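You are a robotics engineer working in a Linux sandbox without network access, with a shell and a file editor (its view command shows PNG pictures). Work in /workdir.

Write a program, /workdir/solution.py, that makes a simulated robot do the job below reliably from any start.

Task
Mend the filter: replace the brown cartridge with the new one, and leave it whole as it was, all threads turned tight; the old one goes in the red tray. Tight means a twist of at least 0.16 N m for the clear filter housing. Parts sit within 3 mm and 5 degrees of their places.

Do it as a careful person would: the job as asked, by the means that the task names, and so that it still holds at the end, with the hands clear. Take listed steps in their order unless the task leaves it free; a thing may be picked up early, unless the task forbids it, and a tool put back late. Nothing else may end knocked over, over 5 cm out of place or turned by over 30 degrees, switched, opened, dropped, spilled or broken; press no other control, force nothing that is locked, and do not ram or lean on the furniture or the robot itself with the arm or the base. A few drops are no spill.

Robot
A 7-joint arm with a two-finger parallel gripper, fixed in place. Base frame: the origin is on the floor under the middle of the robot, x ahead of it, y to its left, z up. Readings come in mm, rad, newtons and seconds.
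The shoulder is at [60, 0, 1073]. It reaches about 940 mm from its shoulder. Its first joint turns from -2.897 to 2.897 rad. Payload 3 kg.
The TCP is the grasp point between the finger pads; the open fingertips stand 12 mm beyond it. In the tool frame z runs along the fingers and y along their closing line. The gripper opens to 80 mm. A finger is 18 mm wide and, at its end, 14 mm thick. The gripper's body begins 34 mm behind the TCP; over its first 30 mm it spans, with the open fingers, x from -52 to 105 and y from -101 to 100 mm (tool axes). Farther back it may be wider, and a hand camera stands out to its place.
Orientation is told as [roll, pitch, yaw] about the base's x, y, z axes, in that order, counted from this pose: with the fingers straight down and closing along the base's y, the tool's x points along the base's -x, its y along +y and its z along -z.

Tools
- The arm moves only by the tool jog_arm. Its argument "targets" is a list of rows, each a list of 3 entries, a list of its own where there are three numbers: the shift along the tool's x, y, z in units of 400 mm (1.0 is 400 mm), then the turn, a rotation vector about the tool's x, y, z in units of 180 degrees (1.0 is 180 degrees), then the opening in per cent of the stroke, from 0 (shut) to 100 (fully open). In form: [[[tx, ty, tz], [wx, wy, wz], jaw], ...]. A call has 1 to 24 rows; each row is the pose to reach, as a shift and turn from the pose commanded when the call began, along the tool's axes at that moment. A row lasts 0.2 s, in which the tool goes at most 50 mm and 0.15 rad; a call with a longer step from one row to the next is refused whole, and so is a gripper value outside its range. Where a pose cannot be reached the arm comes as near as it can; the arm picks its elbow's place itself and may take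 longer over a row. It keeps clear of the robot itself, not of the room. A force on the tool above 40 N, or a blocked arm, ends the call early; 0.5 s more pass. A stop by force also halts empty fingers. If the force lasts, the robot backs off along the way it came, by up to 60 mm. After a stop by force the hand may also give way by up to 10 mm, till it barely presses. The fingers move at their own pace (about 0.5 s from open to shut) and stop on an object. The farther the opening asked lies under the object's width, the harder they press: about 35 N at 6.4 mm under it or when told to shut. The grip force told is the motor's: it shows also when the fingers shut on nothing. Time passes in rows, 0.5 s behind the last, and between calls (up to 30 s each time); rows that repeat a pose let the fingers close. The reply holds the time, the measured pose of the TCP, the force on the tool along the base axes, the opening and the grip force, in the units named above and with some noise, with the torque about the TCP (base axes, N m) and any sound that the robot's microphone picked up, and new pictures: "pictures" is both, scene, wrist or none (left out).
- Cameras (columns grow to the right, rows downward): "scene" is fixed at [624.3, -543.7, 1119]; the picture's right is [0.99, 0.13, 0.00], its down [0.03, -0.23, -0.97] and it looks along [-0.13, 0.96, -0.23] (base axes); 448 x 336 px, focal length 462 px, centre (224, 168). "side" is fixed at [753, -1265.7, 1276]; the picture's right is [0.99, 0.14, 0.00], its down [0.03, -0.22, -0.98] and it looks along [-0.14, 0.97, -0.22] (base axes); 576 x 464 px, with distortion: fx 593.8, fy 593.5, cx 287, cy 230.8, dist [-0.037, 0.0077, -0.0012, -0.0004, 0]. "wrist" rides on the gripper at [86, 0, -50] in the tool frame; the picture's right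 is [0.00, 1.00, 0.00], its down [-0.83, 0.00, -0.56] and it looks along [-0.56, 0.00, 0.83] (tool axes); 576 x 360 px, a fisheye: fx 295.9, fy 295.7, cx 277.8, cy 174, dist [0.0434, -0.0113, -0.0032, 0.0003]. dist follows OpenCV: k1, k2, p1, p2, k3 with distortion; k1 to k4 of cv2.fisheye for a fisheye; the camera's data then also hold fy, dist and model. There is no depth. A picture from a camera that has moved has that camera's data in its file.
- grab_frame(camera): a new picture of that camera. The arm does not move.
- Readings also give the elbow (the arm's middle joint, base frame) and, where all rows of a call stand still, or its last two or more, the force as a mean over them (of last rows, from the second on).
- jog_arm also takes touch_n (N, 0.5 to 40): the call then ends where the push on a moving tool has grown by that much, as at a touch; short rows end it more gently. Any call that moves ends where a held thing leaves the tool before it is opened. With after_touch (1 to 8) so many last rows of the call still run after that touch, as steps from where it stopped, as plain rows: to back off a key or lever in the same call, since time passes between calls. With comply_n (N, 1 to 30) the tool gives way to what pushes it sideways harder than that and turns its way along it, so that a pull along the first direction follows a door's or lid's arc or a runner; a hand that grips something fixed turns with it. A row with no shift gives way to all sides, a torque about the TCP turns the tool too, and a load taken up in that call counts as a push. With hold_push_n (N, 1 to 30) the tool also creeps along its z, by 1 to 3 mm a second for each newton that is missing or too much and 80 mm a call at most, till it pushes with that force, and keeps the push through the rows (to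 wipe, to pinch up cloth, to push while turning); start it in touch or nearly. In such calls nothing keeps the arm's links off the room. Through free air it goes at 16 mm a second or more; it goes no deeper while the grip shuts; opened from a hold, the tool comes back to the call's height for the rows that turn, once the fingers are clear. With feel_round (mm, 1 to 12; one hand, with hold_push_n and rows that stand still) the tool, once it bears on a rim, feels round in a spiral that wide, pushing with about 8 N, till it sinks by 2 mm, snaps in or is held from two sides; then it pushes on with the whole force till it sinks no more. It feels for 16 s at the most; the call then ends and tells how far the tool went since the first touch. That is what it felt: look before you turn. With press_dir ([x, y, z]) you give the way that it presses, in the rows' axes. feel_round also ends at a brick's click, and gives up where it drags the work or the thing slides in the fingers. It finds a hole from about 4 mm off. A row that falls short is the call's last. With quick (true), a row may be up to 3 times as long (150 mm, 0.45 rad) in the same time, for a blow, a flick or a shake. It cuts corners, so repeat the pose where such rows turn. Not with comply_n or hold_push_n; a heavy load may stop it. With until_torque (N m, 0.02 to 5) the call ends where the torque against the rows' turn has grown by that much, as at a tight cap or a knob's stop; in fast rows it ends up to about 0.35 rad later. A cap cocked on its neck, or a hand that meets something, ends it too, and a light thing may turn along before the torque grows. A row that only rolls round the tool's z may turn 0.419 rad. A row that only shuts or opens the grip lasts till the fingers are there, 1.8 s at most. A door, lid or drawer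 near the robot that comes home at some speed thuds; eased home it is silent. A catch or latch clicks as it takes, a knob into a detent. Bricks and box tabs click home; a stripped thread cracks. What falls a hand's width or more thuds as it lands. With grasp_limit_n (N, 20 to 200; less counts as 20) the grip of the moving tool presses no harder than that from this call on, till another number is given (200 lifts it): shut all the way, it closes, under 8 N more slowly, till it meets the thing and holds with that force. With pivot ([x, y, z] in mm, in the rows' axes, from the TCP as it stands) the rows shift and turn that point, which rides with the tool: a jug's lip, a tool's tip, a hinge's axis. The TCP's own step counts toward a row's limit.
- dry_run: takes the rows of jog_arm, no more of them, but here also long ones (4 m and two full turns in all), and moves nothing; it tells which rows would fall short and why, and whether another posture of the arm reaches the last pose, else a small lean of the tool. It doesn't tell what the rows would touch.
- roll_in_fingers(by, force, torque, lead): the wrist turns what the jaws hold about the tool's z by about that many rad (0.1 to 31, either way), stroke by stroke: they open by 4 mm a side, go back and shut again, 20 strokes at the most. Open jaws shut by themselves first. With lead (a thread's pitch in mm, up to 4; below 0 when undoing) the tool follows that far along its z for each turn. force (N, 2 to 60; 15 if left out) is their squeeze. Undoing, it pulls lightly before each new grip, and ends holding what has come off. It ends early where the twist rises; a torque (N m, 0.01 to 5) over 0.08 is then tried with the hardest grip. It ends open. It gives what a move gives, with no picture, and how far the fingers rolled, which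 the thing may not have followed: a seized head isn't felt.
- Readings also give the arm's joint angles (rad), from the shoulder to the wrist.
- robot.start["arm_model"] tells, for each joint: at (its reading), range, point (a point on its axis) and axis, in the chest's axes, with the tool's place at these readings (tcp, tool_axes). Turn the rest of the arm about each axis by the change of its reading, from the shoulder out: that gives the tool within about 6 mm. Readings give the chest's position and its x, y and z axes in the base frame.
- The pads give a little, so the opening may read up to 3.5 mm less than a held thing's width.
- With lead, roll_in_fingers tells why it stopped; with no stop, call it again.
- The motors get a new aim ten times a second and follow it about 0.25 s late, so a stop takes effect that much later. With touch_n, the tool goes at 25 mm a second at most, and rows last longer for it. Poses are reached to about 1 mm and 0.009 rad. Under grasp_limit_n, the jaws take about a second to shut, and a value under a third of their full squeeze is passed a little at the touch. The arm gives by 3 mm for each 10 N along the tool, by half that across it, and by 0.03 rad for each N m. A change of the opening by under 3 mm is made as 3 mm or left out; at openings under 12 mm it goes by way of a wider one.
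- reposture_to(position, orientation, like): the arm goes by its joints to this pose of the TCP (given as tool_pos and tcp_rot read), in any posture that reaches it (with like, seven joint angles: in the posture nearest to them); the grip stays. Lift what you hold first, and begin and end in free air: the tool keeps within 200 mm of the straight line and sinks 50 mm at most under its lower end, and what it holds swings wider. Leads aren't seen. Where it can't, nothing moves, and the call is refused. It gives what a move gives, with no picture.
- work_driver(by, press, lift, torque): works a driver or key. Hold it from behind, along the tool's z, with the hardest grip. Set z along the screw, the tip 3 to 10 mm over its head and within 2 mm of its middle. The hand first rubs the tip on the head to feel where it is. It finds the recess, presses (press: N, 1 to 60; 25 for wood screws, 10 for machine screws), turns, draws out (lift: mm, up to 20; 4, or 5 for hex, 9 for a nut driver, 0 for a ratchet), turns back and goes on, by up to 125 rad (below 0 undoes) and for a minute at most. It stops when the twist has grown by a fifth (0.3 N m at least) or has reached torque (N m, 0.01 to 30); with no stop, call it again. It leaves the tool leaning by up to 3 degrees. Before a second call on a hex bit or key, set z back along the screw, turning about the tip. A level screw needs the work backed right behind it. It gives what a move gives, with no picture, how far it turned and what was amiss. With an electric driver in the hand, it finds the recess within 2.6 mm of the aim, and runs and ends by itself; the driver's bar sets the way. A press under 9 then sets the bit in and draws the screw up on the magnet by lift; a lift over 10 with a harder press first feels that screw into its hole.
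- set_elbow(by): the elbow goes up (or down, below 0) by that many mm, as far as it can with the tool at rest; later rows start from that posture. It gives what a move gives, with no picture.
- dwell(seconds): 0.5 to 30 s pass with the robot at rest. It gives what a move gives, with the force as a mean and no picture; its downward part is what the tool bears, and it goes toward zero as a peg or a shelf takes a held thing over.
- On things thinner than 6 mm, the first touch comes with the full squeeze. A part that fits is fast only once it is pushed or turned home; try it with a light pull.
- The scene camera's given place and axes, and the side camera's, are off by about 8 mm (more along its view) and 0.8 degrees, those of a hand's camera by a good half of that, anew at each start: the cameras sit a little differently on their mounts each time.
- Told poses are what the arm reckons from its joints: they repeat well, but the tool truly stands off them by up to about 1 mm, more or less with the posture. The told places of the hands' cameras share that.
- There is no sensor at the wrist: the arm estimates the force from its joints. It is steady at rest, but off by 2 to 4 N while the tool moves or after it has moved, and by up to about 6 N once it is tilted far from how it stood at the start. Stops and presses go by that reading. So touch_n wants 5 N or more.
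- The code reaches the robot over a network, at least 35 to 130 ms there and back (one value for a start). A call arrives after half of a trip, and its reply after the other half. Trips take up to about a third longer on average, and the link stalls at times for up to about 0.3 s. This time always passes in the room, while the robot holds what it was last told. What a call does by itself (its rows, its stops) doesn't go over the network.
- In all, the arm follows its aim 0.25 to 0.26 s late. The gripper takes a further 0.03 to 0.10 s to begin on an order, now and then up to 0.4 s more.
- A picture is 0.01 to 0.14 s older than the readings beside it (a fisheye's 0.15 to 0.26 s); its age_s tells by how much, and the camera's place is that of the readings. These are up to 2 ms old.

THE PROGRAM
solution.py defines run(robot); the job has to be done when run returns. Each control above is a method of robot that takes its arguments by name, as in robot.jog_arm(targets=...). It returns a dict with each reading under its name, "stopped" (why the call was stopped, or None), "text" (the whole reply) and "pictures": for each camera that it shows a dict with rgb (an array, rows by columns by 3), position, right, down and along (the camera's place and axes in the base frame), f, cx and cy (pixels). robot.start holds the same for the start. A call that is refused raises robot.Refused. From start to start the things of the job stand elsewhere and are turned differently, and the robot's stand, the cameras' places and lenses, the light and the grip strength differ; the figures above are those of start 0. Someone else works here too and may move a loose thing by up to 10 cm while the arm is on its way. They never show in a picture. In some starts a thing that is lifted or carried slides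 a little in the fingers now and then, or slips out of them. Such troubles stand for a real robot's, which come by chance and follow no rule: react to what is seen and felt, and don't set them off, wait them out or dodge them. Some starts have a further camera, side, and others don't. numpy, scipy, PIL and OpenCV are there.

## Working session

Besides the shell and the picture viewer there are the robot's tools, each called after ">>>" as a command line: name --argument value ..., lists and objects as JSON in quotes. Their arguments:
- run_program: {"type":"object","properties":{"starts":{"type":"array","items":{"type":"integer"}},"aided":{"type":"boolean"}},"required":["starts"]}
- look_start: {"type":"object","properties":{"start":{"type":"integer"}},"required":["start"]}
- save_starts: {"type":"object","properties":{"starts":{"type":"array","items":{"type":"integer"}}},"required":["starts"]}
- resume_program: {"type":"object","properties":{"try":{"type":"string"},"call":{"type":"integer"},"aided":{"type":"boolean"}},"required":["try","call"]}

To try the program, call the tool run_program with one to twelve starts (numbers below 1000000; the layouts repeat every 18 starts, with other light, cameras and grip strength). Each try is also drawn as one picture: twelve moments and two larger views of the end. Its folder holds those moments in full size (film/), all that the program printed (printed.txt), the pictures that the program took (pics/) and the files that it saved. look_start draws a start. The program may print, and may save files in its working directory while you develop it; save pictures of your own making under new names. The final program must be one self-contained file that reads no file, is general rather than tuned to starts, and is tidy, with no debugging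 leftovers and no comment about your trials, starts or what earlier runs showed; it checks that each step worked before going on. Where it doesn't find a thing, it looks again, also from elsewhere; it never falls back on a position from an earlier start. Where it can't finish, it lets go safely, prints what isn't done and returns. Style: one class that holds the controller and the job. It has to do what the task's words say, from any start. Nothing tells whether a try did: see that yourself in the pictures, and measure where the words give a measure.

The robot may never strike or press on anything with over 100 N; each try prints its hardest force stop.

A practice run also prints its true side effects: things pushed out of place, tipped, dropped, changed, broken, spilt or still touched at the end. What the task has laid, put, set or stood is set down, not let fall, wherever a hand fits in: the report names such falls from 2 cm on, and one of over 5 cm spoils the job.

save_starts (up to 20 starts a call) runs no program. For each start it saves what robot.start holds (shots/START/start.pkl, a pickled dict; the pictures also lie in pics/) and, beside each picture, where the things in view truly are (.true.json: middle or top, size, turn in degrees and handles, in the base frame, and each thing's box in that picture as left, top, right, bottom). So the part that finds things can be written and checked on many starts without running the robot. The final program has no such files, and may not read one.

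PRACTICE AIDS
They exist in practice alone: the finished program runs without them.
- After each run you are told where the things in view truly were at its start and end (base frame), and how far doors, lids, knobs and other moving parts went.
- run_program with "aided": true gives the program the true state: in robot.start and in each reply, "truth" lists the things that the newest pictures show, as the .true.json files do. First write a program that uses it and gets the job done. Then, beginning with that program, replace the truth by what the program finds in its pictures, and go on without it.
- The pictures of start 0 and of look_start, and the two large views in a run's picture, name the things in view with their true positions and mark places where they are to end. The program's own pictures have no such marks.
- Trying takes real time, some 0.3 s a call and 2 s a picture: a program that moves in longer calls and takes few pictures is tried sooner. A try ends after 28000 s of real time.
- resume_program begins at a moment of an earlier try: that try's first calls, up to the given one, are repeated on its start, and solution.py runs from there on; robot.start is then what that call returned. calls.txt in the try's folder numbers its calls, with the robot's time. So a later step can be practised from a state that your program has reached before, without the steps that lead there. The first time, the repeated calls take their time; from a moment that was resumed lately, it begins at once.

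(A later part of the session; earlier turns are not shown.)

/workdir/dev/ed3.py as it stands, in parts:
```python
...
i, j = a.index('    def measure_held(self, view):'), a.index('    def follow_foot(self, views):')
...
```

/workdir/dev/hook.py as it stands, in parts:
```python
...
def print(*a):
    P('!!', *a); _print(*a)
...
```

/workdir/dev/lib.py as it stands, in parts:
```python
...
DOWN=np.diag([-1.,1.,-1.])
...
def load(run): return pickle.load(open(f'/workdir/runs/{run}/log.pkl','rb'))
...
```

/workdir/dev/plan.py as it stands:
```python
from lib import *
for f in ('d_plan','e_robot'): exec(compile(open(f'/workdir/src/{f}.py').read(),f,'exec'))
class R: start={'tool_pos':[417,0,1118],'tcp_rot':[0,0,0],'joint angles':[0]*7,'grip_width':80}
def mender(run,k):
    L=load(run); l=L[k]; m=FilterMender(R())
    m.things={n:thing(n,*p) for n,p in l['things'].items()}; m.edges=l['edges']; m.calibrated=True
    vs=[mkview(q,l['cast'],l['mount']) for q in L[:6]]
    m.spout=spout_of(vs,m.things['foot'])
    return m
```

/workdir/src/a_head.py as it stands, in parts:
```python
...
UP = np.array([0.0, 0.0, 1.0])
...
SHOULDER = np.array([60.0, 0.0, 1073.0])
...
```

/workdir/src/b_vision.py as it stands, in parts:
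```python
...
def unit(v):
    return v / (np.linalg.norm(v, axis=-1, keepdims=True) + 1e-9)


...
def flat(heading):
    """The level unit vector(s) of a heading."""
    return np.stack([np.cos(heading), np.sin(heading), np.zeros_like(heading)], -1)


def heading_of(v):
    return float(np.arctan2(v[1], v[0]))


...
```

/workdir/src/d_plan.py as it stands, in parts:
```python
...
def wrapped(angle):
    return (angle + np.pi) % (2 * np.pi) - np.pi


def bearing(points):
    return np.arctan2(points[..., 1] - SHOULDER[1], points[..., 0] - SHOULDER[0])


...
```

>>> run_program --starts '[23,24,25,28,32,20,30,33]' --aided true

```text
start 23: the program ran to its end; ended at 497 s after 264 calls; force stops 0; side effects: none; picture: runs/036_start23/film.png
truly, at the start (base frame, mm): new cartridge middle [381.0, 586.0, 789.0], turned -99.0 degrees; clear filter housing middle [541.0, 435.0, 830.0], turned -45.0 degrees; brown cartridge middle [541.0, 435.0, 823.0], turned -45.0 degrees; red tray top [686.0, 297.0, 742.0], turned -45.0 degrees; filter foot middle [553.0, 429.0, 771.0], turned -45.0 degrees; blue filter mat middle [544.0, 438.0, 734.0], turned -45.0 degrees; red tray middle [686.0, 297.0, 753.0], turned -45.0 degrees
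truly, at the end (base frame, mm): new cartridge middle [355.0, 588.0, 789.0], turned -103.0 degrees; clear filter housing middle [477.0, 568.0, 807.0], turned 18.0 degrees; brown cartridge middle [686.0, 297.0, 793.0], turned -47.0 degrees; red tray top [686.0, 297.0, 742.0], turned -45.0 degrees; filter foot middle [553.0, 429.0, 771.0], turned -45.0 degrees; blue filter mat middle [544.0, 438.0, 734.0], turned -45.0 degrees; tap filter leaflet middle [693.0, 594.0, 863.0], turned -44.0 degrees; red tray middle [686.0, 297.0, 753.0], turned -45.0 degrees
GULLY new cartridge [-229.  102.] r 774
Setback: the arm fell short of a pose.
Setback: the arm fell short of a pose.
Setback: the arm fell short of a pose.
Setback: the arm fell short of a pose.
Setback: the arm fell short of a pose.
Setback: the arm fell short of a pose.
Setback: the arm fell short of a pose.
Setback: the arm fell short of a pose.
Setback: the arm fell short of a pose.
The hand could not be taken clear: the arm fell short of a pose.
Not done: fit the new cartridge; screw the housing on tight.
END t=496 calls=264 pics=40 cpu=36

start 24: the program ran to its end; ended at 508 s after 288 calls; force stops 0; side effects: none; picture: runs/036_start24/film.png
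truly, at the start (base frame, mm): new cartridge middle [240.0, 521.0, 750.0], turned -45.0 degrees; clear filter housing middle [470.0, 506.0, 830.0], turned -45.0 degrees; brown cartridge middle [470.0, 506.0, 823.0], turned -45.0 degrees; red tray top [615.0, 368.0, 742.0], turned -45.0 degrees
truly, at the end (base frame, mm): new cartridge middle [470.0, 505.0, 823.0], turned 170.0 degrees; clear filter housing middle [470.0, 505.0, 830.0], turned 20.0 degrees; brown cartridge middle [615.0, 368.0, 762.0], turned -90.0 degrees; red tray top [615.0, 367.0, 742.0], turned -45.0 degrees; filter foot middle [482.0, 499.0, 771.0], turned -46.0 degrees; blue filter mat middle [474.0, 509.0, 734.0], turned -45.0 degrees
Setback: the new cartridge slipped out of the fingers.
Setback: the brown cartridge slipped out of the fingers.
CANNOT LAY
The filter is mended.
END t=508 calls=288 pics=40 cpu=32

start 25: the program ran to its end; ended at 689 s after 354 calls; force stops 0; side effects: none; picture: runs/036_start25/film.png
truly, at the start (base frame, mm): new cartridge middle [284.0, 556.0, 789.0], turned 140.0 degrees; clear filter housing middle [470.0, 435.0, 830.0], turned -45.0 degrees; brown cartridge middle [470.0, 435.0, 823.0], turned -45.0 degrees; red tray top [615.0, 297.0, 742.0], turned -45.0 degrees
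truly, at the end (base frame, mm): new cartridge middle [305.0, 613.0, 789.0], turned -148.0 degrees; clear filter housing middle [435.0, 575.0, 807.0], turned 16.0 degrees; brown cartridge middle [615.0, 298.0, 793.0], turned -49.0 degrees; red tray top [615.0, 297.0, 742.0], turned -45.0 degrees; filter foot middle [482.0, 429.0, 771.0], turned -45.0 degrees; blue filter mat middle [474.0, 438.0, 734.0], turned -45.0 degrees; tap filter leaflet middle [621.0, 696.0, 863.0], turned -33.0 degrees; red tray middle [615.0, 297.0, 753.0], turned -45.0 degrees
truly, parts that move: pizza box lid flap turns from 90 (shut) to 0 (open) degrees: 0 at the start, 0 to 0 on the way, 0 at the end
GULLY new cartridge [-179.   80.] r 706
Setback: the arm fell short of a pose.
Setback: the arm fell short of a pose.
Setback: the arm fell short of a pose.
Setback: the arm fell short of a pose.
Setback: the arm fell short of a pose.
Setback: the arm fell short of a pose.
Setback: the arm fell short of a pose.
Setback: the arm fell short of a pose.
Setback: the arm fell short of a pose.
Setback: the arm fell short of a pose.
The hand could not be taken clear: the arm fell short of a pose.
Not done: fit the new cartridge; screw the housing on tight.
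END t=689 calls=354 pics=55 cpu=54

start 28: the program ran to its end; ended at 364 s after 213 calls; force stops 0; side effects: none; picture: runs/036_start28/film.png
truly, at the start (base frame, mm): new cartridge middle [289.0, 578.0, 789.0], turned -26.0 degrees; clear filter housing middle [470.0, 506.0, 830.0], turned -45.0 degrees; brown cartridge middle [470.0, 506.0, 823.0], turned -45.0 degrees; red tray top [615.0, 368.0, 742.0], turned -45.0 degrees; red tray middle [615.0, 368.0, 753.0], turned -45.0 degrees; filter foot middle [482.0, 500.0, 771.0], turned -45.0 degrees; blue filter mat middle [474.0, 509.0, 734.0], turned -45.0 degrees
truly, at the end (base frame, mm): new cartridge middle [471.0, 507.0, 823.0], turned -30.0 degrees; clear filter housing middle [471.0, 507.0, 830.0], turned 15.0 degrees; brown cartridge middle [616.0, 369.0, 793.0], turned -48.0 degrees; red tray top [616.0, 368.0, 742.0], turned -45.0 degrees; filter foot middle [483.0, 501.0, 771.0], turned -45.0 degrees; blue filter mat middle [474.0, 510.0, 734.0], turned -45.0 degrees
CANNOT LAY
The filter is mended.
END t=364 calls=213 pics=28 cpu=22

start 32: the program ran to its end; ended at 729 s after 390 calls; force stops 0; side effects: none; picture: runs/036_start32/film.png
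truly, at the start (base frame, mm): new cartridge middle [548.0, 141.0, 750.0], turned -89.0 degrees; clear filter housing middle [690.0, -75.0, 830.0], turned -90.0 degrees; brown cartridge middle [690.0, -75.0, 823.0], turned -90.0 degrees; red tray top [695.0, -275.0, 742.0], turned -90.0 degrees; filter foot middle [694.0, -88.0, 771.0], turned -90.0 degrees; blue filter mat middle [695.0, -75.0, 734.0], turned -90.0 degrees
truly, at the end (base frame, mm): new cartridge middle [690.0, -74.0, 823.0], turned 170.0 degrees; clear filter housing middle [690.0, -74.0, 830.0], turned -71.0 degrees; brown cartridge middle [693.0, -274.0, 793.0], turned -93.0 degrees; red tray top [695.0, -274.0, 742.0], turned -90.0 degrees; filter foot middle [694.0, -86.0, 771.0], turned -90.0 degrees; blue filter mat middle [695.0, -74.0, 734.0], turned -90.0 degrees
GULLY new cartridge [-222.  141.] r 784
The filter is mended.
END t=729 calls=390 pics=57 cpu=42

start 20: the program ran to its end; ended at 845 s after 458 calls; force stops 0; side effects: none; picture: runs/036_start20/film.png
truly, at the start (base frame, mm): new cartridge middle [470.0, 681.0, 789.0], turned -107.0 degrees; clear filter housing middle [576.0, 470.0, 830.0], turned -45.0 degrees; brown cartridge middle [576.0, 470.0, 823.0], turned -45.0 degrees; red tray top [721.0, 332.0, 742.0], turned -45.0 degrees
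truly, at the end (base frame, mm): new cartridge middle [575.0, 469.0, 823.0], turned -133.0 degrees; clear filter housing middle [575.0, 469.0, 830.0], turned -170.0 degrees; brown cartridge middle [719.0, 331.0, 793.0], turned -48.0 degrees; red tray top [721.0, 332.0, 742.0], turned -45.0 degrees; filter foot middle [586.0, 461.0, 771.0], turned -57.0 degrees; blue filter mat middle [579.0, 474.0, 734.0], turned -45.0 degrees
Setback: the housing is not where it was.
GULLY housing [-143.  173.] r 875
Setback: the housing slipped out of the fingers.
Setback: the housing slipped out of the fingers.
The filter is mended.
END t=845 calls=458 pics=73 cpu=52

start 30: the program ran to its end; ended at 368 s after 218 calls; force stops 0; side effects: none; picture: runs/036_start30/film.png
truly, at the start (base frame, mm): new cartridge middle [386.0, 653.0, 789.0], turned 16.0 degrees; clear filter housing middle [576.0, 541.0, 830.0], turned -45.0 degrees; brown cartridge middle [576.0, 541.0, 823.0], turned -45.0 degrees; red tray top [721.0, 403.0, 742.0], turned -45.0 degrees
truly, at the end (base frame, mm): new cartridge middle [577.0, 540.0, 823.0], turned 127.0 degrees; clear filter housing middle [577.0, 541.0, 830.0], turned 20.0 degrees; brown cartridge middle [721.0, 403.0, 793.0], turned -46.0 degrees; red tray top [721.0, 403.0, 742.0], turned -45.0 degrees; filter foot middle [589.0, 535.0, 771.0], turned -45.0 degrees; blue filter mat middle [580.0, 544.0, 734.0], turned -45.0 degrees
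CANNOT LAY
The filter is mended.
END t=368 calls=218 pics=28 cpu=20

start 33: the program ran to its end; ended at 3087 s after 1963 calls; force stops 0; side effects: none; picture: runs/036_start33/film.png
truly, at the start (base frame, mm): new cartridge middle [503.0, 474.0, 789.0], turned 140.0 degrees; clear filter housing middle [541.0, 364.0, 830.0], turned -45.0 degrees; brown cartridge middle [541.0, 364.0, 823.0], turned -45.0 degrees; red tray top [686.0, 226.0, 742.0], turned -45.0 degrees; filter foot middle [553.0, 358.0, 771.0], turned -45.0 degrees; blue filter mat middle [544.0, 368.0, 734.0], turned -45.0 degrees; red tray middle [686.0, 226.0, 753.0], turned -45.0 degrees
truly, at the end (base frame, mm): new cartridge middle [233.0, 559.0, 750.0], turned -7.0 degrees; clear filter housing middle [395.0, 540.0, 807.0], turned 14.0 degrees; brown cartridge middle [685.0, 226.0, 793.0], turned -47.0 degrees; red tray top [686.0, 226.0, 742.0], turned -45.0 degrees
Not done: fit the new cartridge; screw the housing on tight.
END t=3086 calls=1963 pics=364 cpu=598
```

```bash
cd /workdir; for s in 23 25; do echo "== $s"; n=$(grep -n "fell short" runs/036_start$s/trace.txt | head -1 | cut -d: -f1); sed -n "$((n-16)),$((n+10))p" runs/036_start$s/trace.txt | sed -E "s/'press_dir[^}]*//" | cut -c1-250; done
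```

```text
== 23
  #231 t458.8 n12  [351.2, 587.0, 844.2] [0.0, -0.961, 0.356] F [0.6, 3.7, -1.3] Tz 0.17 w 37.8 q [-1.24 -1.07  2.54  1.61  2.1  -0.46 -0.9 ] elb [   2.  308. 1165.]  
  #232 t459.6 n1  [351.2, 587.0, 844.2] [0.0, -0.961, 0.356] F [0.6, 3.9, -1.1] Tz 0.14 w 37.8 q [-1.24 -1.07  2.54  1.61  2.1  -0.46 -0.9 ] elb [   2.  308. 1165.]  
  #233 pic 38
   held p38 new cartridge [63.49  0.03 47.99] [-0.82 -0.   -0.57] -> [63.49  0.03 47.99] [-0.82 -0.   -0.57] [354.13 587.87 816.17] true [355.0, 588.0, 815.0] tilt 1 yaw -103.0
  #234 t460.8 n2  [351.7, 587.3, 843.8] [0.0, -0.961, 0.356] F [1.0, 2.7, -2.7] Tz 0.13 w 37.8 q [-1.22 -1.09  2.52  1.59  2.15 -0.45 -0.94] elb [  -0.  309. 1161.]  
  #235 t462.6 n6 {'touch_n': 7} [352.2, 587.6, 827.1] [0.0, -0.961, 0.356] F [1.5, 2.2, -1.9] Tz 0.25 w 37.8 q [-1.22 -1.13  2.51  1.58  2.15 -0.44 -0.91] elb [  -2.  312. 1148.]  
  #236 t465.0 n22 {'touch_n': 6} [351.4, 587.2, 818.7] [0.0, -0.963, 0.357] F [0.2, 2.8, 0.5] Tz 0.1 w 37.8 q [-1.22 -1.15  2.51  1.57  2.15 -0.44 -0.89] elb [  -4.  313. 1141.] stopped in row 9: the force on the tool changed by as much a 
   lowered 0.1
  #237 t466.4 n3  [351.3, 587.2, 818.7] [0.0, -0.963, 0.357] F [0.3, 3.1, -0.3] Tz 0.09 w 63.9 q [-1.22 -1.15  2.51  1.57  2.15 -0.44 -0.89] elb [  -4.  313. 1141.]  
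  #238 t467.8 n4  [351.6, 587.4, 873.2] [0.0, -0.963, 0.357] F [1.3, 3.6, -0.4] Tz 0.0 w 63.9 q [-1.22 -1.02  2.5   1.6   2.2  -0.47 -1.03] elb [   1.  302. 1182.]  
  #239 t468.6 n1  [351.6, 587.5, 873.1] [0.0, -0.963, 0.357] F [1.2, 3.5, -0.4] Tz -0.01 w 63.9 q [-1.22 -1.02  2.5   1.6   2.2  -0.47 -1.03] elb [   1.  302. 1182.]  
  #240 pic 39
   note True p39 new cartridge [356.6  586.78 790.32] [0. 0. 1.] 0.91 true [355.0, 588.0, 789.0] tilt 0 yaw -103.0
> fit_part new cartridge cpu 36
> approach new cartridge cpu 36
  #241 t470.9 n15  [352.8, 585.0, 932.5] [0.014, -0.747, 0.356] F [1.6, 2.3, -0.4] Tz 0.18 w 63.9 q [-1.36 -0.84  2.48  1.44  2.87 -0.57 -1.89] elb [  51.  284. 1234.]  
!! Setback: the arm fell short of a pose.
> review cpu 36
  #242 t472.3 n3  [352.7, 585.0, 932.4] [0.014, -0.747, 0.356] F [1.6, 2.1, -0.7] Tz 0.2 w 79.8 q [-1.36 -0.84  2.48  1.44  2.87 -0.57 -1.89] elb [  51.  284. 1234.]  
  #243 t473.1 n2  [352.8, 583.3, 942.6] [0.012, -0.756, 0.358] F [-1.1, 2.7, 0.1] Tz 0.0 w 79.8 q [-1.35 -0.83  2.47  1.45  2.85 -0.57 -1.89] elb [  49.  281. 1240.]  
  #244 t474.4 n20  [398.0, 510.9, 941.0] [-0.002, -0.558, 0.602] F [0.1, 3.6, -0.8] Tz 0.02 w 79.8 q [-1.79 -0.54  2.84  1.67  2.88 -0.48 -2.4 ] elb [ 133.  219. 1304.]  
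!! Setback: the arm fell short of a pose.
> review cpu 36
  #245 t475.6 n3  [397.9, 511.0, 941.0] [-0.002, -0.557, 0.602] F [-0.1, 3.8, -0.7] Tz -0.01 w 79.8 q [-1.79 -0.54  2.84  1.67  2.88 -0.48 -2.4 ] elb [ 133.  219. 1304.]  
  #246 t476.6 n2  [397.8, 510.8, 954.3] [-0.001, -0.557, 0.6] F [0.6, 1.3, -0.4] Tz -0.06 w 79.8 q [-1.8  -0.52  2.85  1.66  2.88 -0.51 -2.41] elb [ 134.  215. 1308.]  
  #247 t477.4 n16  [398.5, 508.3, 953.8] [-0.002, -0.559, 0.601] F [-1.0, 2.4, 1.0] Tz -0.03 w 79.8 q [-1.8  -0.51  2.85  1.67  2.88 -0.5  -2.42] elb [ 133.  213. 1309.]  
!! Setback: the arm fell short of a pose.
== 25
  #289 t588.3 n15  [193.1, 680.1, 778.8] [0.0, -0.49, -2.885] F [-2.3, 2.1, -0.9] Tz 0.22 w 38.0 q [-1.44 -1.15  2.47  1.21  1.04  1.42 -2.56] elb [  71.  318. 1145.]  
  #290 t589.1 n1  [193.1, 680.2, 779.0] [0.0, -0.49, -2.885] F [-2.2, 2.1, -0.9] Tz 0.23 w 38.0 q [-1.44 -1.15  2.47  1.21  1.04  1.42 -2.56] elb [  71.  318. 1145.]  
  #291 pic 47
   held p47 new cartridge [18.99  0.51 -7.24] [-0.88 -0.01  0.48] -> [ 14.78   0.73 -13.84] [-0.86 -0.    0.51] [162.37 671.6  782.21] true [163.0, 672.0, 775.0] tilt 88 yaw 93.0
  #292 t590.5 n2  [193.8, 680.6, 773.0] [-0.003, -0.532, -2.876] F [-1.2, 2.2, -1.4] Tz 0.26 w 38.0 q [-1.48 -1.17  2.49  1.17  1.05  1.46 -2.57] elb [  81.  320. 1135.]  
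  #293 t592.4 n6 {'touch_n': 7} [194.3, 681.2, 756.4] [-0.004, -0.531, -2.876] F [-2.1, 1.0, 0.1] Tz 0.22 w 38.0 q [-1.49 -1.21  2.5   1.14  1.06  1.44 -2.57] elb [  83.  322. 1124.] stopped in row 6: the force on the tool changed by as much a 
   lowered 9.9
  #294 t593.8 n3  [194.3, 681.2, 756.4] [-0.004, -0.531, -2.876] F [-2.4, 0.8, -0.2] Tz 0.22 w 64.0 q [-1.49 -1.21  2.5   1.14  1.06  1.44 -2.57] elb [  83.  322. 1124.]  
  #295 t595.2 n4  [194.1, 681.1, 811.9] [0.003, -0.532, -2.88] F [-2.6, -0.1, 1.3] Tz 0.16 w 64.0 q [-1.46 -1.11  2.46  1.19  1.03  1.5  -2.55] elb [  77.  315. 1156.]  
  #296 t596.0 n1  [194.1, 681.3, 811.9] [0.002, -0.532, -2.88] F [-2.8, -0.1, 1.3] Tz 0.16 w 64.0 q [-1.46 -1.11  2.46  1.19  1.03  1.5  -2.55] elb [  77.  315. 1156.]  
  #297 pic 48
   note True p48 new cartridge [164.93 672.   750.59] [-0.97 -0.26  0.01] 0.71 true [165.0, 671.0, 750.0] tilt 90 yaw 105.0
> fit_part new cartridge cpu 48
> stand_up new cartridge cpu 48
> approach new cartridge cpu 50
  #298 t602.2 n20  [144.2, 666.1, 934.0] [0.004, 0.482, -2.871] F [1.3, 3.5, 1.2] Tz -0.13 w 64.0 q [-0.9  -0.64  2.33  1.85 -0.03  0.68 -1.81] elb [ -40.  221. 1292.]  
!! Setback: the arm fell short of a pose.
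> review cpu 50
  #299 t603.8 n3  [143.9, 666.2, 934.2] [0.004, 0.482, -2.871] F [1.4, 3.3, 1.5] Tz -0.12 w 80.0 q [-0.9  -0.64  2.33  1.85 -0.03  0.68 -1.81] elb [ -40.  221. 1292.]  
  #300 t604.9 n2  [143.9, 665.9, 953.9] [-0.003, 0.485, -2.88] F [2.3, 1.4, 1.1] Tz 0.02 w 80.0 q [-0.87 -0.61  2.31  1.85 -0.04  0.71 -1.81] elb [ -39.  213. 1300.]  
  #301 t609.9 n22  [453.5, 317.3, 1073.3] [0.002, 0.075, 1.337] F [-2.3, 1.8, 0.8] Tz -0.07 w 80.0 q [-0.68 -0.36  1.27  2.15  0.32  1.18 -0.9 ] elb [  40.  117. 1377.]  
  #302 t611.6 n5  [461.0, 309.7, 1133.5] [0.0, 0.07, 1.288] F [-2.2, 3.1, 0.1] Tz 0.12 w 80.0 q [-0.66 -0.4   1.18  2.03  0.33  1.33 -0.9 ] elb [  33.  117. 1377.]  
  #303 t612.4 n1  [461.0, 309.8, 1133.4] [0.0, 0.07, 1.288] F [-2.2, 3.1, 0.1] Tz 0.12 w 80.0 q [-0.66 -0.4   1.18  2.03  0.33  1.33 -0.9 ] elb [  33.  117. 1377.]  
  #304 pic 49
  #305 t614.9 n9  [373.4, 382.8, 1133.2] [0.005, 0.07, 0.787] F [0.7, 0.7, 1.4] Tz -0.03 w 80.0 q [-0.58 -0.61  1.2   2.04  0.56  1.45 -0.35] elb [ -31.  151. 1348.]  
  #306 t615.8 n1  [373.4, 382.8, 1133.3] [0.005, 0.07, 0.787] F [0.8, 0.7, 1.3] Tz -0.03 w 80.0 q [-0.58 -0.61  1.2   2.04  0.56  1.45 -0.35] elb [ -30.  151. 1348.]  
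  #307 pic 50
```

```bash
cd /workdir && grep -v "^  #" runs/036_start33/trace.txt | sed -n '/GULLY/q;p' | tail -n +30 | cut -c1-170 | head -50
```

```text
   lowered -0.8
   note True p14 brown cartridge [684.   226.49 793.66] [0. 0. 1.] 0.94 true [685.0, 226.0, 793.0] tilt 0 yaw -47.0
> approach new cartridge cpu 18
   note True p15 new cartridge [505.5  473.92 789.65] [0. 0. 1.] 0.91 true [503.0, 474.0, 789.0] tilt 0 yaw 140.0
   note True p16 new cartridge [502.27 474.63 789.55] [0. 0. 1.] 0.98 true [503.0, 474.0, 789.0] tilt 0 yaw 140.0
> carry cpu 18
   held p17 new cartridge [59.69 -0.08 57.31] [-0.72  0.   -0.7 ] -> [59.69 -0.08 57.31] [-0.72  0.   -0.7 ] [213.4  538.17 776.14] true [213.0, 539.0, 777.0] tilt 90 yaw
   lowered -1.4
   note True p18 new cartridge [213.86 541.12 751.48] [0.13 0.99 0.02] 0.90 true [214.0, 539.0, 750.0] tilt 90 yaw -7.0
> approach new cartridge cpu 25
   note True p19 new cartridge [213.77 539.23 751.88] [0.13 0.99 0.01] 0.82 true [214.0, 539.0, 750.0] tilt 90 yaw -7.0
> carry cpu 25
   held p20 new cartridge [51.01  0.14  3.18] [-1.    0.   -0.01] -> [51.01  0.14  3.18] [-1.    0.   -0.01] [233.26 558.4  776.38] true [233.0, 558.0, 774.0] tilt 91 yaw
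   lowered 1.9
   note True p21 new cartridge [224.13 559.14 752.03] [0.11 0.99 0.  ] 0.73 true [225.0, 560.0, 750.0] tilt 90 yaw -6.0
> approach new cartridge cpu 31
   note True p22 new cartridge [224.14 559.23 751.98] [0.11 0.99 0.  ] 0.82 true [225.0, 560.0, 750.0] tilt 90 yaw -6.0
> carry cpu 31
   held p23 new cartridge [51.79  0.42  3.33] [-1. -0. -0.] -> [51.09  1.26  2.21] [-1. -0. -0.] [233.4  558.54 777.03] true [234.0, 559.0, 775.0] tilt 91 yaw -8.0
   lowered 2.3
   note True p24 new cartridge [234.26 558.89 751.71] [0.13 0.99 0.  ] 0.82 true [235.0, 559.0, 750.0] tilt 90 yaw -7.0
> approach new cartridge cpu 36
   note True p25 new cartridge [234.01 558.79 751.96] [ 0.13  0.99 -0.  ] 0.82 true [235.0, 559.0, 750.0] tilt 90 yaw -7.0
> carry cpu 36
   held p26 new cartridge [51.39 -0.08  2.69] [-1. -0.  0.] -> [51.39 -0.08  2.69] [-1. -0.  0.] [234.21 558.29 776.16] true [233.0, 559.0, 774.0] tilt 90 yaw -7.0
   lowered 1.4
   note True p27 new cartridge [232.91 559.01 751.78] [ 0.12  0.99 -0.  ] 0.82 true [234.0, 559.0, 750.0] tilt 90 yaw -7.0
> approach new cartridge cpu 41
   note True p28 new cartridge [232.82 558.91 751.91] [ 0.13  0.99 -0.  ] 0.82 true [234.0, 559.0, 750.0] tilt 90 yaw -7.0
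> carry cpu 42
   held p29 new cartridge [51.3   0.21  2.65] [-1. -0.  0.] -> [51.3   0.21  2.65] [-1. -0.  0.] [234.1  557.99 776.41] true [234.0, 559.0, 774.0] tilt 91 yaw -8.0
   lowered 1.6
   note True p30 new cartridge [233.04 559.83 751.68] [0.12 0.99 0.  ] 0.82 true [234.0, 560.0, 750.0] tilt 90 yaw -7.0
> approach new cartridge cpu 46
   note True p31 new cartridge [233.05 559.63 752.14] [ 0.12  0.99 -0.  ] 0.82 true [234.0, 560.0, 750.0] tilt 90 yaw -7.0
> carry cpu 46
   held p32 new cartridge [51.31 -0.43  2.62] [-1. -0.  0.] -> [51.31 -0.43  2.62] [-1. -0.  0.] [233.67 558.42 776.34] true [233.0, 559.0, 774.0] tilt 90 yaw -7.0
   lowered 2.1
   note True p33 new cartridge [232.53 559.27 751.69] [0.12 0.99 0.  ] 0.82 true [233.0, 560.0, 750.0] tilt 90 yaw -7.0
> approach new cartridge cpu 50
   note True p34 new cartridge [232.48 559.52 751.78] [ 0.12  0.99 -0.  ] 0.82 true [233.0, 560.0, 750.0] tilt 90 yaw -7.0
> carry cpu 50
   held p35 new cartridge [51.61  0.24  3.09] [-1. -0.  0.] -> [51.61  0.24  3.09] [-1. -0.  0.] [233.18 557.82 776.28] true [233.0, 559.0, 774.0] tilt 90 yaw -7.0
   lowered 1.6
   note True p36 new cartridge [233.15 559.11 751.72] [ 0.12  0.99 -0.  ] 0.83 true [234.0, 559.0, 750.0] tilt 90 yaw -7.0
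> approach new cartridge cpu 54
   note True p37 new cartridge [233.11 559.   751.75] [ 0.12  0.99 -0.  ] 0.82 true [234.0, 559.0, 750.0] tilt 90 yaw -7.0
> carry cpu 54
   held p38 new cartridge [51.65  0.34  2.85] [-1.  0.  0.] -> [51.65  0.34  2.85] [-1.  0.  0.] [233.42 558.49 776.25] true [233.0, 559.0, 775.0] tilt 90 yaw -7.0
   lowered 1.0
```

```bash
cd /workdir && cat > dev/swivel.py <<'EOF'
from plan import *
import re
def rows(run):
    for l in open(f'/workdir/runs/{run}/trace.txt'):
        m=re.match(r'\s+#(\d+) t([\d.]+) .*?(\[[-\d., ]+\]) (\[[-\d., ]+\]) F .* q \[([^\]]*)\] elb \[([^\]]*)\]',l)
        if m:
            p=np.array(eval(m.group(3))); Rm=Rotation.from_euler('xyz',eval(m.group(4))).as_matrix()@DOWN
            q=np.array(m.group(5).split(),float); e=np.array(m.group(6).split(),float)
            al=Rm[:,2]; t=SHOULDER-p; w=p-207*al+88*unit(t-(t@al)*al); d=unit(w-SHOULDER); up=unit(UP-(UP@d)*d); o=e-SHOULDER
            yield int(m.group(1)),p,Rm,q,np.arctan2(o@np.cross(up,d),o@up),None
        elif l[0] in '>!': yield None,None,None,None,None,l.strip()
if __name__=='__main__':
  if sys.argv[1]=='all':
    for d in sorted(glob.glob('/workdir/runs/0*_start*/trace.txt')):
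        run=d.split('/')[3]
        if int(run[:3])<int(sys.argv[2]): continue
        r=[x for x in rows(run) if x[0]]
        if not r: continue
        Q=np.array([x[3] for x in r]); S=np.array([x[4] for x in r])
        print('%-13s L%2d swivel %5.2f %5.2f end %5.2f'%(run,int(run.split('start')[1])%18,S.min(),S.max(),S[-1]),'|q3| %.2f |q5| %.2f q6min %.2f q7 %.2f %.2f'%(abs(Q[:,2]).max(),abs(Q[:,4]).max(),Q[:,5].min(),Q[:,6].min(),Q[:,6].max()))
  else:
    for n,p,Rm,q,s,l in rows(sys.argv[1]):
        if l: print(l[:60])
        elif int(sys.argv[2])<=n<=int(sys.argv[3]):
            h=heading_of(Rm[:,1])-np.pi/2; print(n,p.round(),'twist %5.2f tilt %5.2f'%(wrapped(h-bearing(p)-.85)+.85,np.arctan2(Rm[:,2]@flat(h),-Rm[2,2])),q,'sw %.2f'%s)
EOF
cd dev; python3 swivel.py all 28; python3 -c "
import pickle;s=pickle.load(open('/workdir/shots/0/start.pkl','rb'));print([(j['range'],j['at']) for j in s['arm_model']['joints']] if 'joints' in s['arm_model'] else s['arm_model'])"
```

```text
028_start135  L 9 swivel -0.35  0.72 end  0.00 |q3| 0.89 |q5| 1.46 q6min 0.10 q7 -3.24 1.25
028_start140  L14 swivel -0.28  0.49 end -0.02 |q3| 0.86 |q5| 2.74 q6min 0.21 q7 -3.02 1.98
028_start150  L 6 swivel -0.44  0.26 end  0.00 |q3| 0.63 |q5| 2.38 q6min 0.23 q7 -2.88 1.83
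028_start157  L13 swivel -0.43  0.49 end  0.07 |q3| 0.67 |q5| 2.35 q6min 0.15 q7 -2.94 1.55
028_start168  L 6 swivel -0.49  0.24 end -0.01 |q3| 0.77 |q5| 2.37 q6min 0.21 q7 -2.87 1.81
029_start135  L 9 swivel -0.07  0.22 end  0.01 |q3| 0.46 |q5| 0.24 q6min 0.17 q7 -2.76 1.25
029_start140  L14 swivel -0.54  0.28 end -0.51 |q3| 1.27 |q5| 1.13 q6min 0.29 q7 -2.91 1.98
029_start150  L 6 swivel -0.81  0.10 end -0.70 |q3| 1.65 |q5| 1.39 q6min 0.23 q7 -2.74 1.85
029_start157  L13 swivel -0.37  0.38 end -0.29 |q3| 0.56 |q5| 1.12 q6min 0.14 q7 -2.88 1.57
030_start140  L14 swivel -0.06  0.21 end  0.00 |q3| 0.61 |q5| 1.10 q6min 0.29 q7 -2.76 1.99
030_start157  L13 swivel -0.17  0.39 end  0.12 |q3| 0.48 |q5| 1.08 q6min 0.15 q7 -2.73 1.83
031_start139  L13 swivel -0.62  0.34 end  0.04 |q3| 0.82 |q5| 2.31 q6min 0.12 q7 -2.88 1.64
031_start153  L 9 swivel -0.77  0.44 end -0.10 |q3| 0.98 |q5| 1.63 q6min 0.18 q7 -2.58 1.68
031_start171  L 9 swivel -1.09  0.02 end -0.25 |q3| 1.69 |q5| 1.96 q6min 0.20 q7 -2.65 2.06
031_start200  L 2 swivel -0.63  0.18 end -0.08 |q3| 0.69 |q5| 0.66 q6min 0.70 q7 -2.99 1.30
031_start201  L 3 swivel -0.58  0.27 end -0.13 |q3| 0.67 |q5| 0.46 q6min 0.73 q7 -2.81 1.25
031_start202  L 4 swivel -0.66  0.08 end  0.07 |q3| 0.95 |q5| 0.69 q6min 0.65 q7 -2.73 1.49
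031_start203  L 5 swivel -0.68  0.03 end -0.08 |q3| 0.93 |q5| 0.72 q6min 0.57 q7 -2.62 1.73
031_start204  L 6 swivel -0.49  0.21 end -0.02 |q3| 0.97 |q5| 2.37 q6min 0.18 q7 -2.84 1.80
031_start205  L 7 swivel -0.58  0.09 end  0.08 |q3| 0.98 |q5| 0.67 q6min 0.62 q7 -2.72 1.45
031_start206  L 8 swivel -0.57  0.11 end -0.10 |q3| 0.70 |q5| 0.59 q6min 0.49 q7 -2.77 1.35
031_start207  L 9 swivel -1.14  0.02 end -0.31 |q3| 1.69 |q5| 1.91 q6min 0.20 q7 -2.50 2.03
031_start208  L10 swivel -0.52  0.10 end -0.04 |q3| 0.72 |q5| 0.55 q6min 0.63 q7 -2.73 1.33
032_start0    L 0 swivel -0.84  0.31 end  0.31 |q3| 1.07 |q5| 0.99 q6min -0.11 q7 -3.21 0.22
033_start203  L 5 swivel -0.64  0.08 end -0.02 |q3| 0.97 |q5| 1.70 q6min 0.26 q7 -2.62 2.08
034_start201  L 3 swivel -0.60  0.58 end -0.14 |q3| 0.69 |q5| 1.15 q6min 0.01 q7 -1.92 1.43
035_start201  L 3 swivel -1.19  0.41 end -0.30 |q3| 1.21 |q5| 1.88 q6min -0.10 q7 -2.53 1.39
036_start20   L 2 swivel -1.18  0.00 end -0.43 |q3| 1.37 |q5| 1.80 q6min 0.06 q7 -2.96 1.55
036_start23   L 5 swivel -0.57  0.91 end  0.14 |q3| 2.88 |q5| 2.88 q6min -0.57 q7 -2.67 2.08
036_start24   L 6 swivel -0.49  1.03 end  0.01 |q3| 1.51 |q5| 2.37 q6min -0.04 q7 -3.02 2.01
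036_start25   L 7 swivel -0.64  1.13 end  0.12 |q3| 2.88 |q5| 2.86 q6min -0.58 q7 -2.66 2.09
036_start28   L10 swivel -0.62  0.01 end -0.07 |q3| 0.89 |q5| 0.67 q6min 0.66 q7 -2.69 1.42
036_start30   L12 swivel -0.59  0.08 end -0.11 |q3| 0.69 |q5| 0.59 q6min 0.61 q7 -2.76 1.74
036_start32   L14 swivel -1.33  0.87 end -0.75 |q3| 1.82 |q5| 2.73 q6min -0.05 q7 -2.99 2.08
036_start33   L15 swivel -0.75  0.03 end -0.09 |q3| 0.92 |q5| 0.59 q6min 0.44 q7 -2.69 1.42
{'at': [-0.18727, -0.60406, -0.02077, 2.52514, -0.01152, 1.22016, -0.19949], 'range': [[-2.86234, 2.86234], [-1.72788, 1.72788], [-2.86234, 2.86234], [0.10472, 3.03687], [-2.86234, 2.86234], [-0.57596, 3.12414], [-3.64774, 2.07694]], 'point': [[60.0, 0.0, 0.0], [60.0, 0.0, 0.0], [-116.3, 33.4, 260.1], [-50.0, 19.1, 306.9], [331.1, -59.2, 252.6], [331.1, -59.2, 252.6], [417.4, -76.6, 145.6]], 'axis': [[0.0, 0.0, 1.0], [0.1861, 0.9825, 0.0], [-0.558, 0.1057, 0.8231], [0.2028, 0.9791, 0.0118], [0.9205, -0.1865, -0.3433], [0.199, 0.98, 0.001], [0.0004, 0.0009, -1.0]], 'slides': [False, False, False, False, False, False, False], 'tcp': [417.4, -76.5, 45.6], 'tool_axes': [[-1.0, 0.0009, -0.0004], [0.0009, 1.0, 0.0009], [0.0004, 0.0009, -1.0]]}
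```

```bash
cd /workdir/dev; python3 swivel.py 036_start23 105 241 | awk '/^[0-9]/{k=$2$3$4; if(k==pk) next; pk=k} {print}' | sed -n '/^105/,/^241/p' | cut -c1-140 | awk 'NR%2==0 || /^[>!]/'; python3 swivel.py 036_start25 296 360 | sed -n '/^296/,$p' | awk '/^[0-9]/{k=$2$3$4; if(k==pk) next; pk=k} {print}' | head -60
```

```text
> carry cpu 18
108 [353. 588. 861.] twist  1.39 tilt -0.77 [ 0.99  0.81  0.39  1.5  -0.99  1.42 -0.73] sw -0.34
113 [352. 588. 767.] twist  1.40 tilt -0.77 [ 1.01  1.    0.37  1.43 -1.07  1.35 -0.64] sw -0.38
115 [353. 587. 761.] twist  1.40 tilt -0.77 [ 1.01  1.01  0.36  1.43 -1.07  1.34 -0.64] sw -0.37
119 [352. 575. 934.] twist -0.57 tilt  0.22 [ 0.84  0.39  0.29  1.98 -0.38  0.63  0.86] sw -0.15
121 [350. 573. 792.] twist -1.03 tilt  0.46 [ 1.13  0.67  0.01  1.91 -0.91  0.51  1.86] sw -0.09
123 [392. 629. 789.] twist -1.02 tilt  0.45 [ 1.08  0.83  0.05  1.63 -0.81  0.6   1.7 ] sw -0.12
> review cpu 18
127 [ 552.  285. 1134.] twist  0.76 tilt -0.07 [ 0.16  0.06  0.39  1.82 -0.07  1.31 -0.71] sw -0.03
131 [ 465.  358. 1134.] twist  0.07 tilt -0.07 [ 0.26 -0.02  0.47  1.92  0.    1.31 -0.07] sw 0.01
134 [ 391.  446. 1134.] twist -0.65 tilt -0.07 [0.36 0.02 0.56 1.88 0.03 1.3  0.63] sw -0.01
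137 [371. 599. 792.] twist -1.28 tilt  0.45 [ 0.98  0.78  0.21  1.7  -0.91  0.78  2.01] sw -0.22
139 [412. 654. 789.] twist -1.27 tilt  0.45 [ 0.99  0.97  0.22  1.35 -0.83  0.89  1.86] sw -0.26
> review cpu 19
143 [ 554.  285. 1134.] twist  0.76 tilt -0.07 [-0.11  0.08  0.68  1.81 -0.1   1.32 -0.69] sw -0.06
149 [ 392.  447. 1134.] twist -0.64 tilt -0.07 [0.1  0.04 0.84 1.86 0.02 1.31 0.64] sw -0.03
153 [391. 626. 792.] twist -1.28 tilt  0.45 [ 0.89  0.89  0.34  1.54 -0.98  0.88  1.99] sw -0.34
155 [432. 680. 788.] twist -1.27 tilt  0.45 [ 0.94  1.11  0.33  1.13 -0.91  1.    1.82] sw -0.38
> review cpu 20
159 [ 552.  286. 1135.] twist  0.76 tilt -0.07 [-0.43  0.11  1.01  1.81 -0.14  1.33 -0.66] sw -0.12
163 [ 465.  359. 1133.] twist  0.06 tilt -0.07 [-0.34 -0.04  1.06  1.91  0.02  1.31 -0.08] sw 0.04
168 [412. 655. 804.] twist -1.28 tilt  0.45 [ 0.83  1.    0.45  1.35 -1.03  1.    1.93] sw -0.45
170 [426. 674. 792.] twist -1.27 tilt  0.45 [ 0.87  1.09  0.44  1.19 -1.01  1.02  1.87] sw -0.47
172 [439. 691. 827.] twist -1.27 tilt  0.45 [ 0.9   1.11  0.44  1.06 -0.97  1.1   1.79] sw -0.47
> review cpu 21
174 [439. 691. 954.] twist -1.27 tilt  0.45 [ 0.89  0.93  0.48  1.07 -0.88  1.24  1.69] sw -0.45
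178 [ 465.  359. 1134.] twist  0.07 tilt -0.07 [-0.71 -0.11  1.4   1.91  0.1   1.32 -0.14] sw 0.12
!! GULLY new cartridge [-229.  102.] r 774
!! GULLY done
> fit_part new cartridge cpu 22
> stand_up new cartridge cpu 22
> shove new cartridge cpu 27
185 [433. 686. 798.] twist  1.96 tilt -0.70 [-1.52 -1.2   2.46  1.25 -0.11  0.71 -1.59] sw 0.62
187 [429. 693. 783.] twist  1.95 tilt -0.70 [-1.52 -1.25  2.47  1.19 -0.1   0.72 -1.57] sw 0.64
189 [417. 706. 783.] twist  1.93 tilt -0.70 [-1.52 -1.27  2.47  1.12 -0.09  0.77 -1.57] sw 0.64
191 [410. 713. 786.] twist  1.92 tilt -0.70 [-1.52 -1.28  2.47  1.09 -0.08  0.8  -1.57] sw 0.64
> review cpu 28
195 [ 550.  297. 1135.] twist  0.78 tilt -0.09 [-1.4  -0.22  1.87  1.8   0.15  1.34 -0.9 ] sw 0.25
199 [ 465.  359. 1134.] twist  0.06 tilt -0.06 [-1.07  0.07  1.83  1.91 -0.08  1.31 -0.  ] sw -0.09
203 [ 392.  448. 1133.] twist -0.65 tilt -0.08 [-1.08 -0.07  1.97  1.86  0.11  1.32  0.58] sw 0.08
> fit_part new cartridge cpu 28
> stand_up new cartridge cpu 28
> approach new cartridge cpu 33
205 [423. 652. 934.] twist  0.90 tilt -0.01 [-1.63 -0.9   2.44  1.24  0.56  1.2  -1.15] sw 0.59
207 [430. 697. 810.] twist  1.24 tilt -0.00 [-1.74 -1.28  2.45  0.86  0.71  1.18 -1.47] sw 0.75
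210 [430. 696. 753.] twist  1.24 tilt  0.00 [-1.78 -1.4   2.48  0.75  0.73  1.15 -1.45] sw 0.78
> carry cpu 33
213 [294. 689. 780.] twist  2.12 tilt -0.00 [-1.42 -1.09  2.49  1.35  0.73  0.94 -2.46] sw 0.65
218 [294. 689. 754.] twist  2.13 tilt -0.00 [-1.44 -1.14  2.51  1.32  0.74  0.92 -2.47] sw 0.66
> fit_part new cartridge cpu 34
> stand_up new cartridge cpu 34
> approach new cartridge cpu 35
226 [266. 682. 793.] twist  2.09 tilt -0.60 [-1.   -1.18  2.24  1.68  0.48  0.46 -2.09] sw 0.90
> carry cpu 35
230 [324. 620. 849.] twist  0.20 tilt  0.44 [-1.17 -0.83  2.31  1.9   1.43  0.54 -1.15] sw 0.66
234 [352. 587. 844.] twist -0.75 tilt  0.96 [-1.22 -1.09  2.52  1.59  2.15 -0.45 -0.94] sw 0.80
236 [351. 587. 819.] twist -0.75 tilt  0.96 [-1.22 -1.15  2.51  1.57  2.15 -0.44 -0.89] sw 0.84
239 [352. 588. 873.] twist -0.75 tilt  0.96 [-1.22 -1.02  2.5   1.6   2.2  -0.47 -1.03] sw 0.76
> fit_part new cartridge cpu 36
> approach new cartridge cpu 36
296 [194. 681. 812.] twist  2.03 tilt  0.53 [-1.46 -1.11  2.46  1.19  1.03  1.5  -2.55] sw 0.67
> fit_part new cartridge cpu 48
> stand_up new cartridge cpu 48
> approach new cartridge cpu 50
298 [144. 666. 934.] twist  1.97 tilt -0.48 [-0.9  -0.64  2.33  1.85 -0.03  0.68 -1.81] sw 0.45
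!! Setback: the arm fell short of a pose.
> review cpu 50
300 [144. 666. 954.] twist  1.96 tilt -0.49 [-0.87 -0.61  2.31  1.85 -0.04  0.71 -1.81] sw 0.44
301 [ 454.  317. 1073.] twist  0.66 tilt -0.08 [-0.68 -0.36  1.27  2.15  0.32  1.18 -0.9 ] sw 0.39
302 [ 461.  310. 1134.] twist  0.63 tilt -0.07 [-0.66 -0.4   1.18  2.03  0.33  1.33 -0.9 ] sw 0.44
305 [ 373.  383. 1133.] twist -0.10 tilt -0.07 [-0.58 -0.61  1.2   2.04  0.56  1.45 -0.35] sw 0.70
308 [ 298.  471. 1134.] twist -0.81 tilt -0.07 [-0.54 -0.64  1.33  1.93  0.65  1.49  0.33] sw 0.75
> fit_part new cartridge cpu 51
> stand_up new cartridge cpu 51
> approach new cartridge cpu 53
311 [208. 578. 933.] twist  0.71 tilt -0.37 [-0.93 -0.74  2.14  1.75  0.37  1.26 -0.93] sw 0.64
312 [136. 664. 810.] twist  1.97 tilt -0.60 [-0.98 -0.86  2.47  1.85 -0.23  0.47 -1.53] sw 0.47
315 [135. 664. 794.] twist  1.96 tilt -0.60 [-0.99 -0.89  2.48  1.83 -0.22  0.45 -1.51] sw 0.48
316 [135. 665. 754.] twist  1.96 tilt -0.60 [-1.02 -0.98  2.5   1.79 -0.2   0.41 -1.49] sw 0.51
> carry cpu 53
318 [173. 652. 827.] twist  1.34 tilt -0.24 [-1.15 -0.83  2.51  1.69  0.3   0.84 -1.44] sw 0.48
319 [250. 626. 850.] twist  0.08 tilt  0.47 [-1.15 -0.71  2.48  1.98  1.37  0.33 -1.08] sw 0.51
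320 [301. 609. 844.] twist -0.75 tilt  0.94 [-1.17 -1.05  2.56  1.61  2.11 -0.46 -0.93] sw 0.75
323 [301. 609. 845.] twist -0.75 tilt  0.95 [-1.15 -1.07  2.52  1.59  2.17 -0.45 -0.97] sw 0.78
324 [301. 609. 826.] twist -0.75 tilt  0.95 [-1.15 -1.12  2.52  1.58  2.16 -0.44 -0.93] sw 0.81
325 [301. 609. 818.] twist -0.75 tilt  0.95 [-1.14 -1.14  2.52  1.57  2.16 -0.43 -0.92] sw 0.83
327 [301. 609. 873.] twist -0.75 tilt  0.94 [-1.15 -1.    2.52  1.61  2.21 -0.47 -1.06] sw 0.73
> fit_part new cartridge cpu 53
> approach new cartridge cpu 53
330 [302. 608. 934.] twist -0.75 tilt  0.77 [-1.26 -0.86  2.47  1.44  2.83 -0.57 -1.84] sw 0.56
!! Setback: the arm fell short of a pose.
> review cpu 53
331 [301. 608. 934.] twist -0.75 tilt  0.76 [-1.26 -0.85  2.48  1.44  2.83 -0.57 -1.85] sw 0.55
332 [302. 607. 944.] twist -0.74 tilt  0.77 [-1.26 -0.83  2.48  1.45  2.82 -0.58 -1.86] sw 0.55
333 [347. 520. 942.] twist -0.37 tilt  0.54 [-1.71 -0.49  2.86  1.74  2.85 -0.48 -2.4 ] sw 0.18
!! Setback: the arm fell short of a pose.
> review cpu 53
335 [347. 520. 954.] twist -0.37 tilt  0.55 [-1.71 -0.47  2.86  1.74  2.85 -0.49 -2.4 ] sw 0.17
336 [347. 517. 953.] twist -0.37 tilt  0.55 [-1.71 -0.46  2.86  1.75  2.85 -0.48 -2.4 ] sw 0.17
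!! Setback: the arm fell short of a pose.
> review cpu 53
337 [347. 517. 954.] twist -0.37 tilt  0.55 [-1.71 -0.46  2.86  1.75  2.85 -0.48 -2.4 ] sw 0.17
339 [351. 506. 954.] twist -0.34 tilt  0.53 [-1.73 -0.44  2.87  1.78  2.85 -0.48 -2.44] sw 0.16
!! Setback: the arm fell short of a pose.
> review cpu 53
340 [351. 507. 954.] twist -0.34 tilt  0.53 [-1.73 -0.44  2.87  1.78  2.85 -0.48 -2.44] sw 0.16
341 [352. 502. 953.] twist -0.33 tilt  0.53 [-1.74 -0.43  2.87  1.8   2.85 -0.47 -2.45] sw 0.16
!! Setback: the arm fell short of a pose.
> review cpu 53
343 [351. 502. 954.] twist -0.33 tilt  0.54 [-1.73 -0.42  2.87  1.81  2.84 -0.46 -2.44] sw 0.16
!! Setback: the arm fell short of a pose.
> review cpu 53
346 [352. 498. 954.] twist -0.32 tilt  0.54 [-1.74 -0.41  2.86  1.82  2.84 -0.45 -2.44] sw 0.16
!! Setback: the arm fell short of a pose.
> review cpu 53
349 [351. 497. 954.] twist -0.32 tilt  0.55 [-1.74 -0.4   2.87  1.83  2.84 -0.44 -2.44] sw 0.15
!! Setback: the arm fell short of a pose.
> review cpu 53
350 [352. 497. 954.] twist -0.32 tilt  0.55 [-1.74 -0.4   2.87  1.83  2.85 -0.44 -2.45] sw 0.15
352 [352. 493. 954.] twist -0.31 tilt  0.54 [-1.76 -0.4   2.88  1.84  2.85 -0.45 -2.47] sw 0.14
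```

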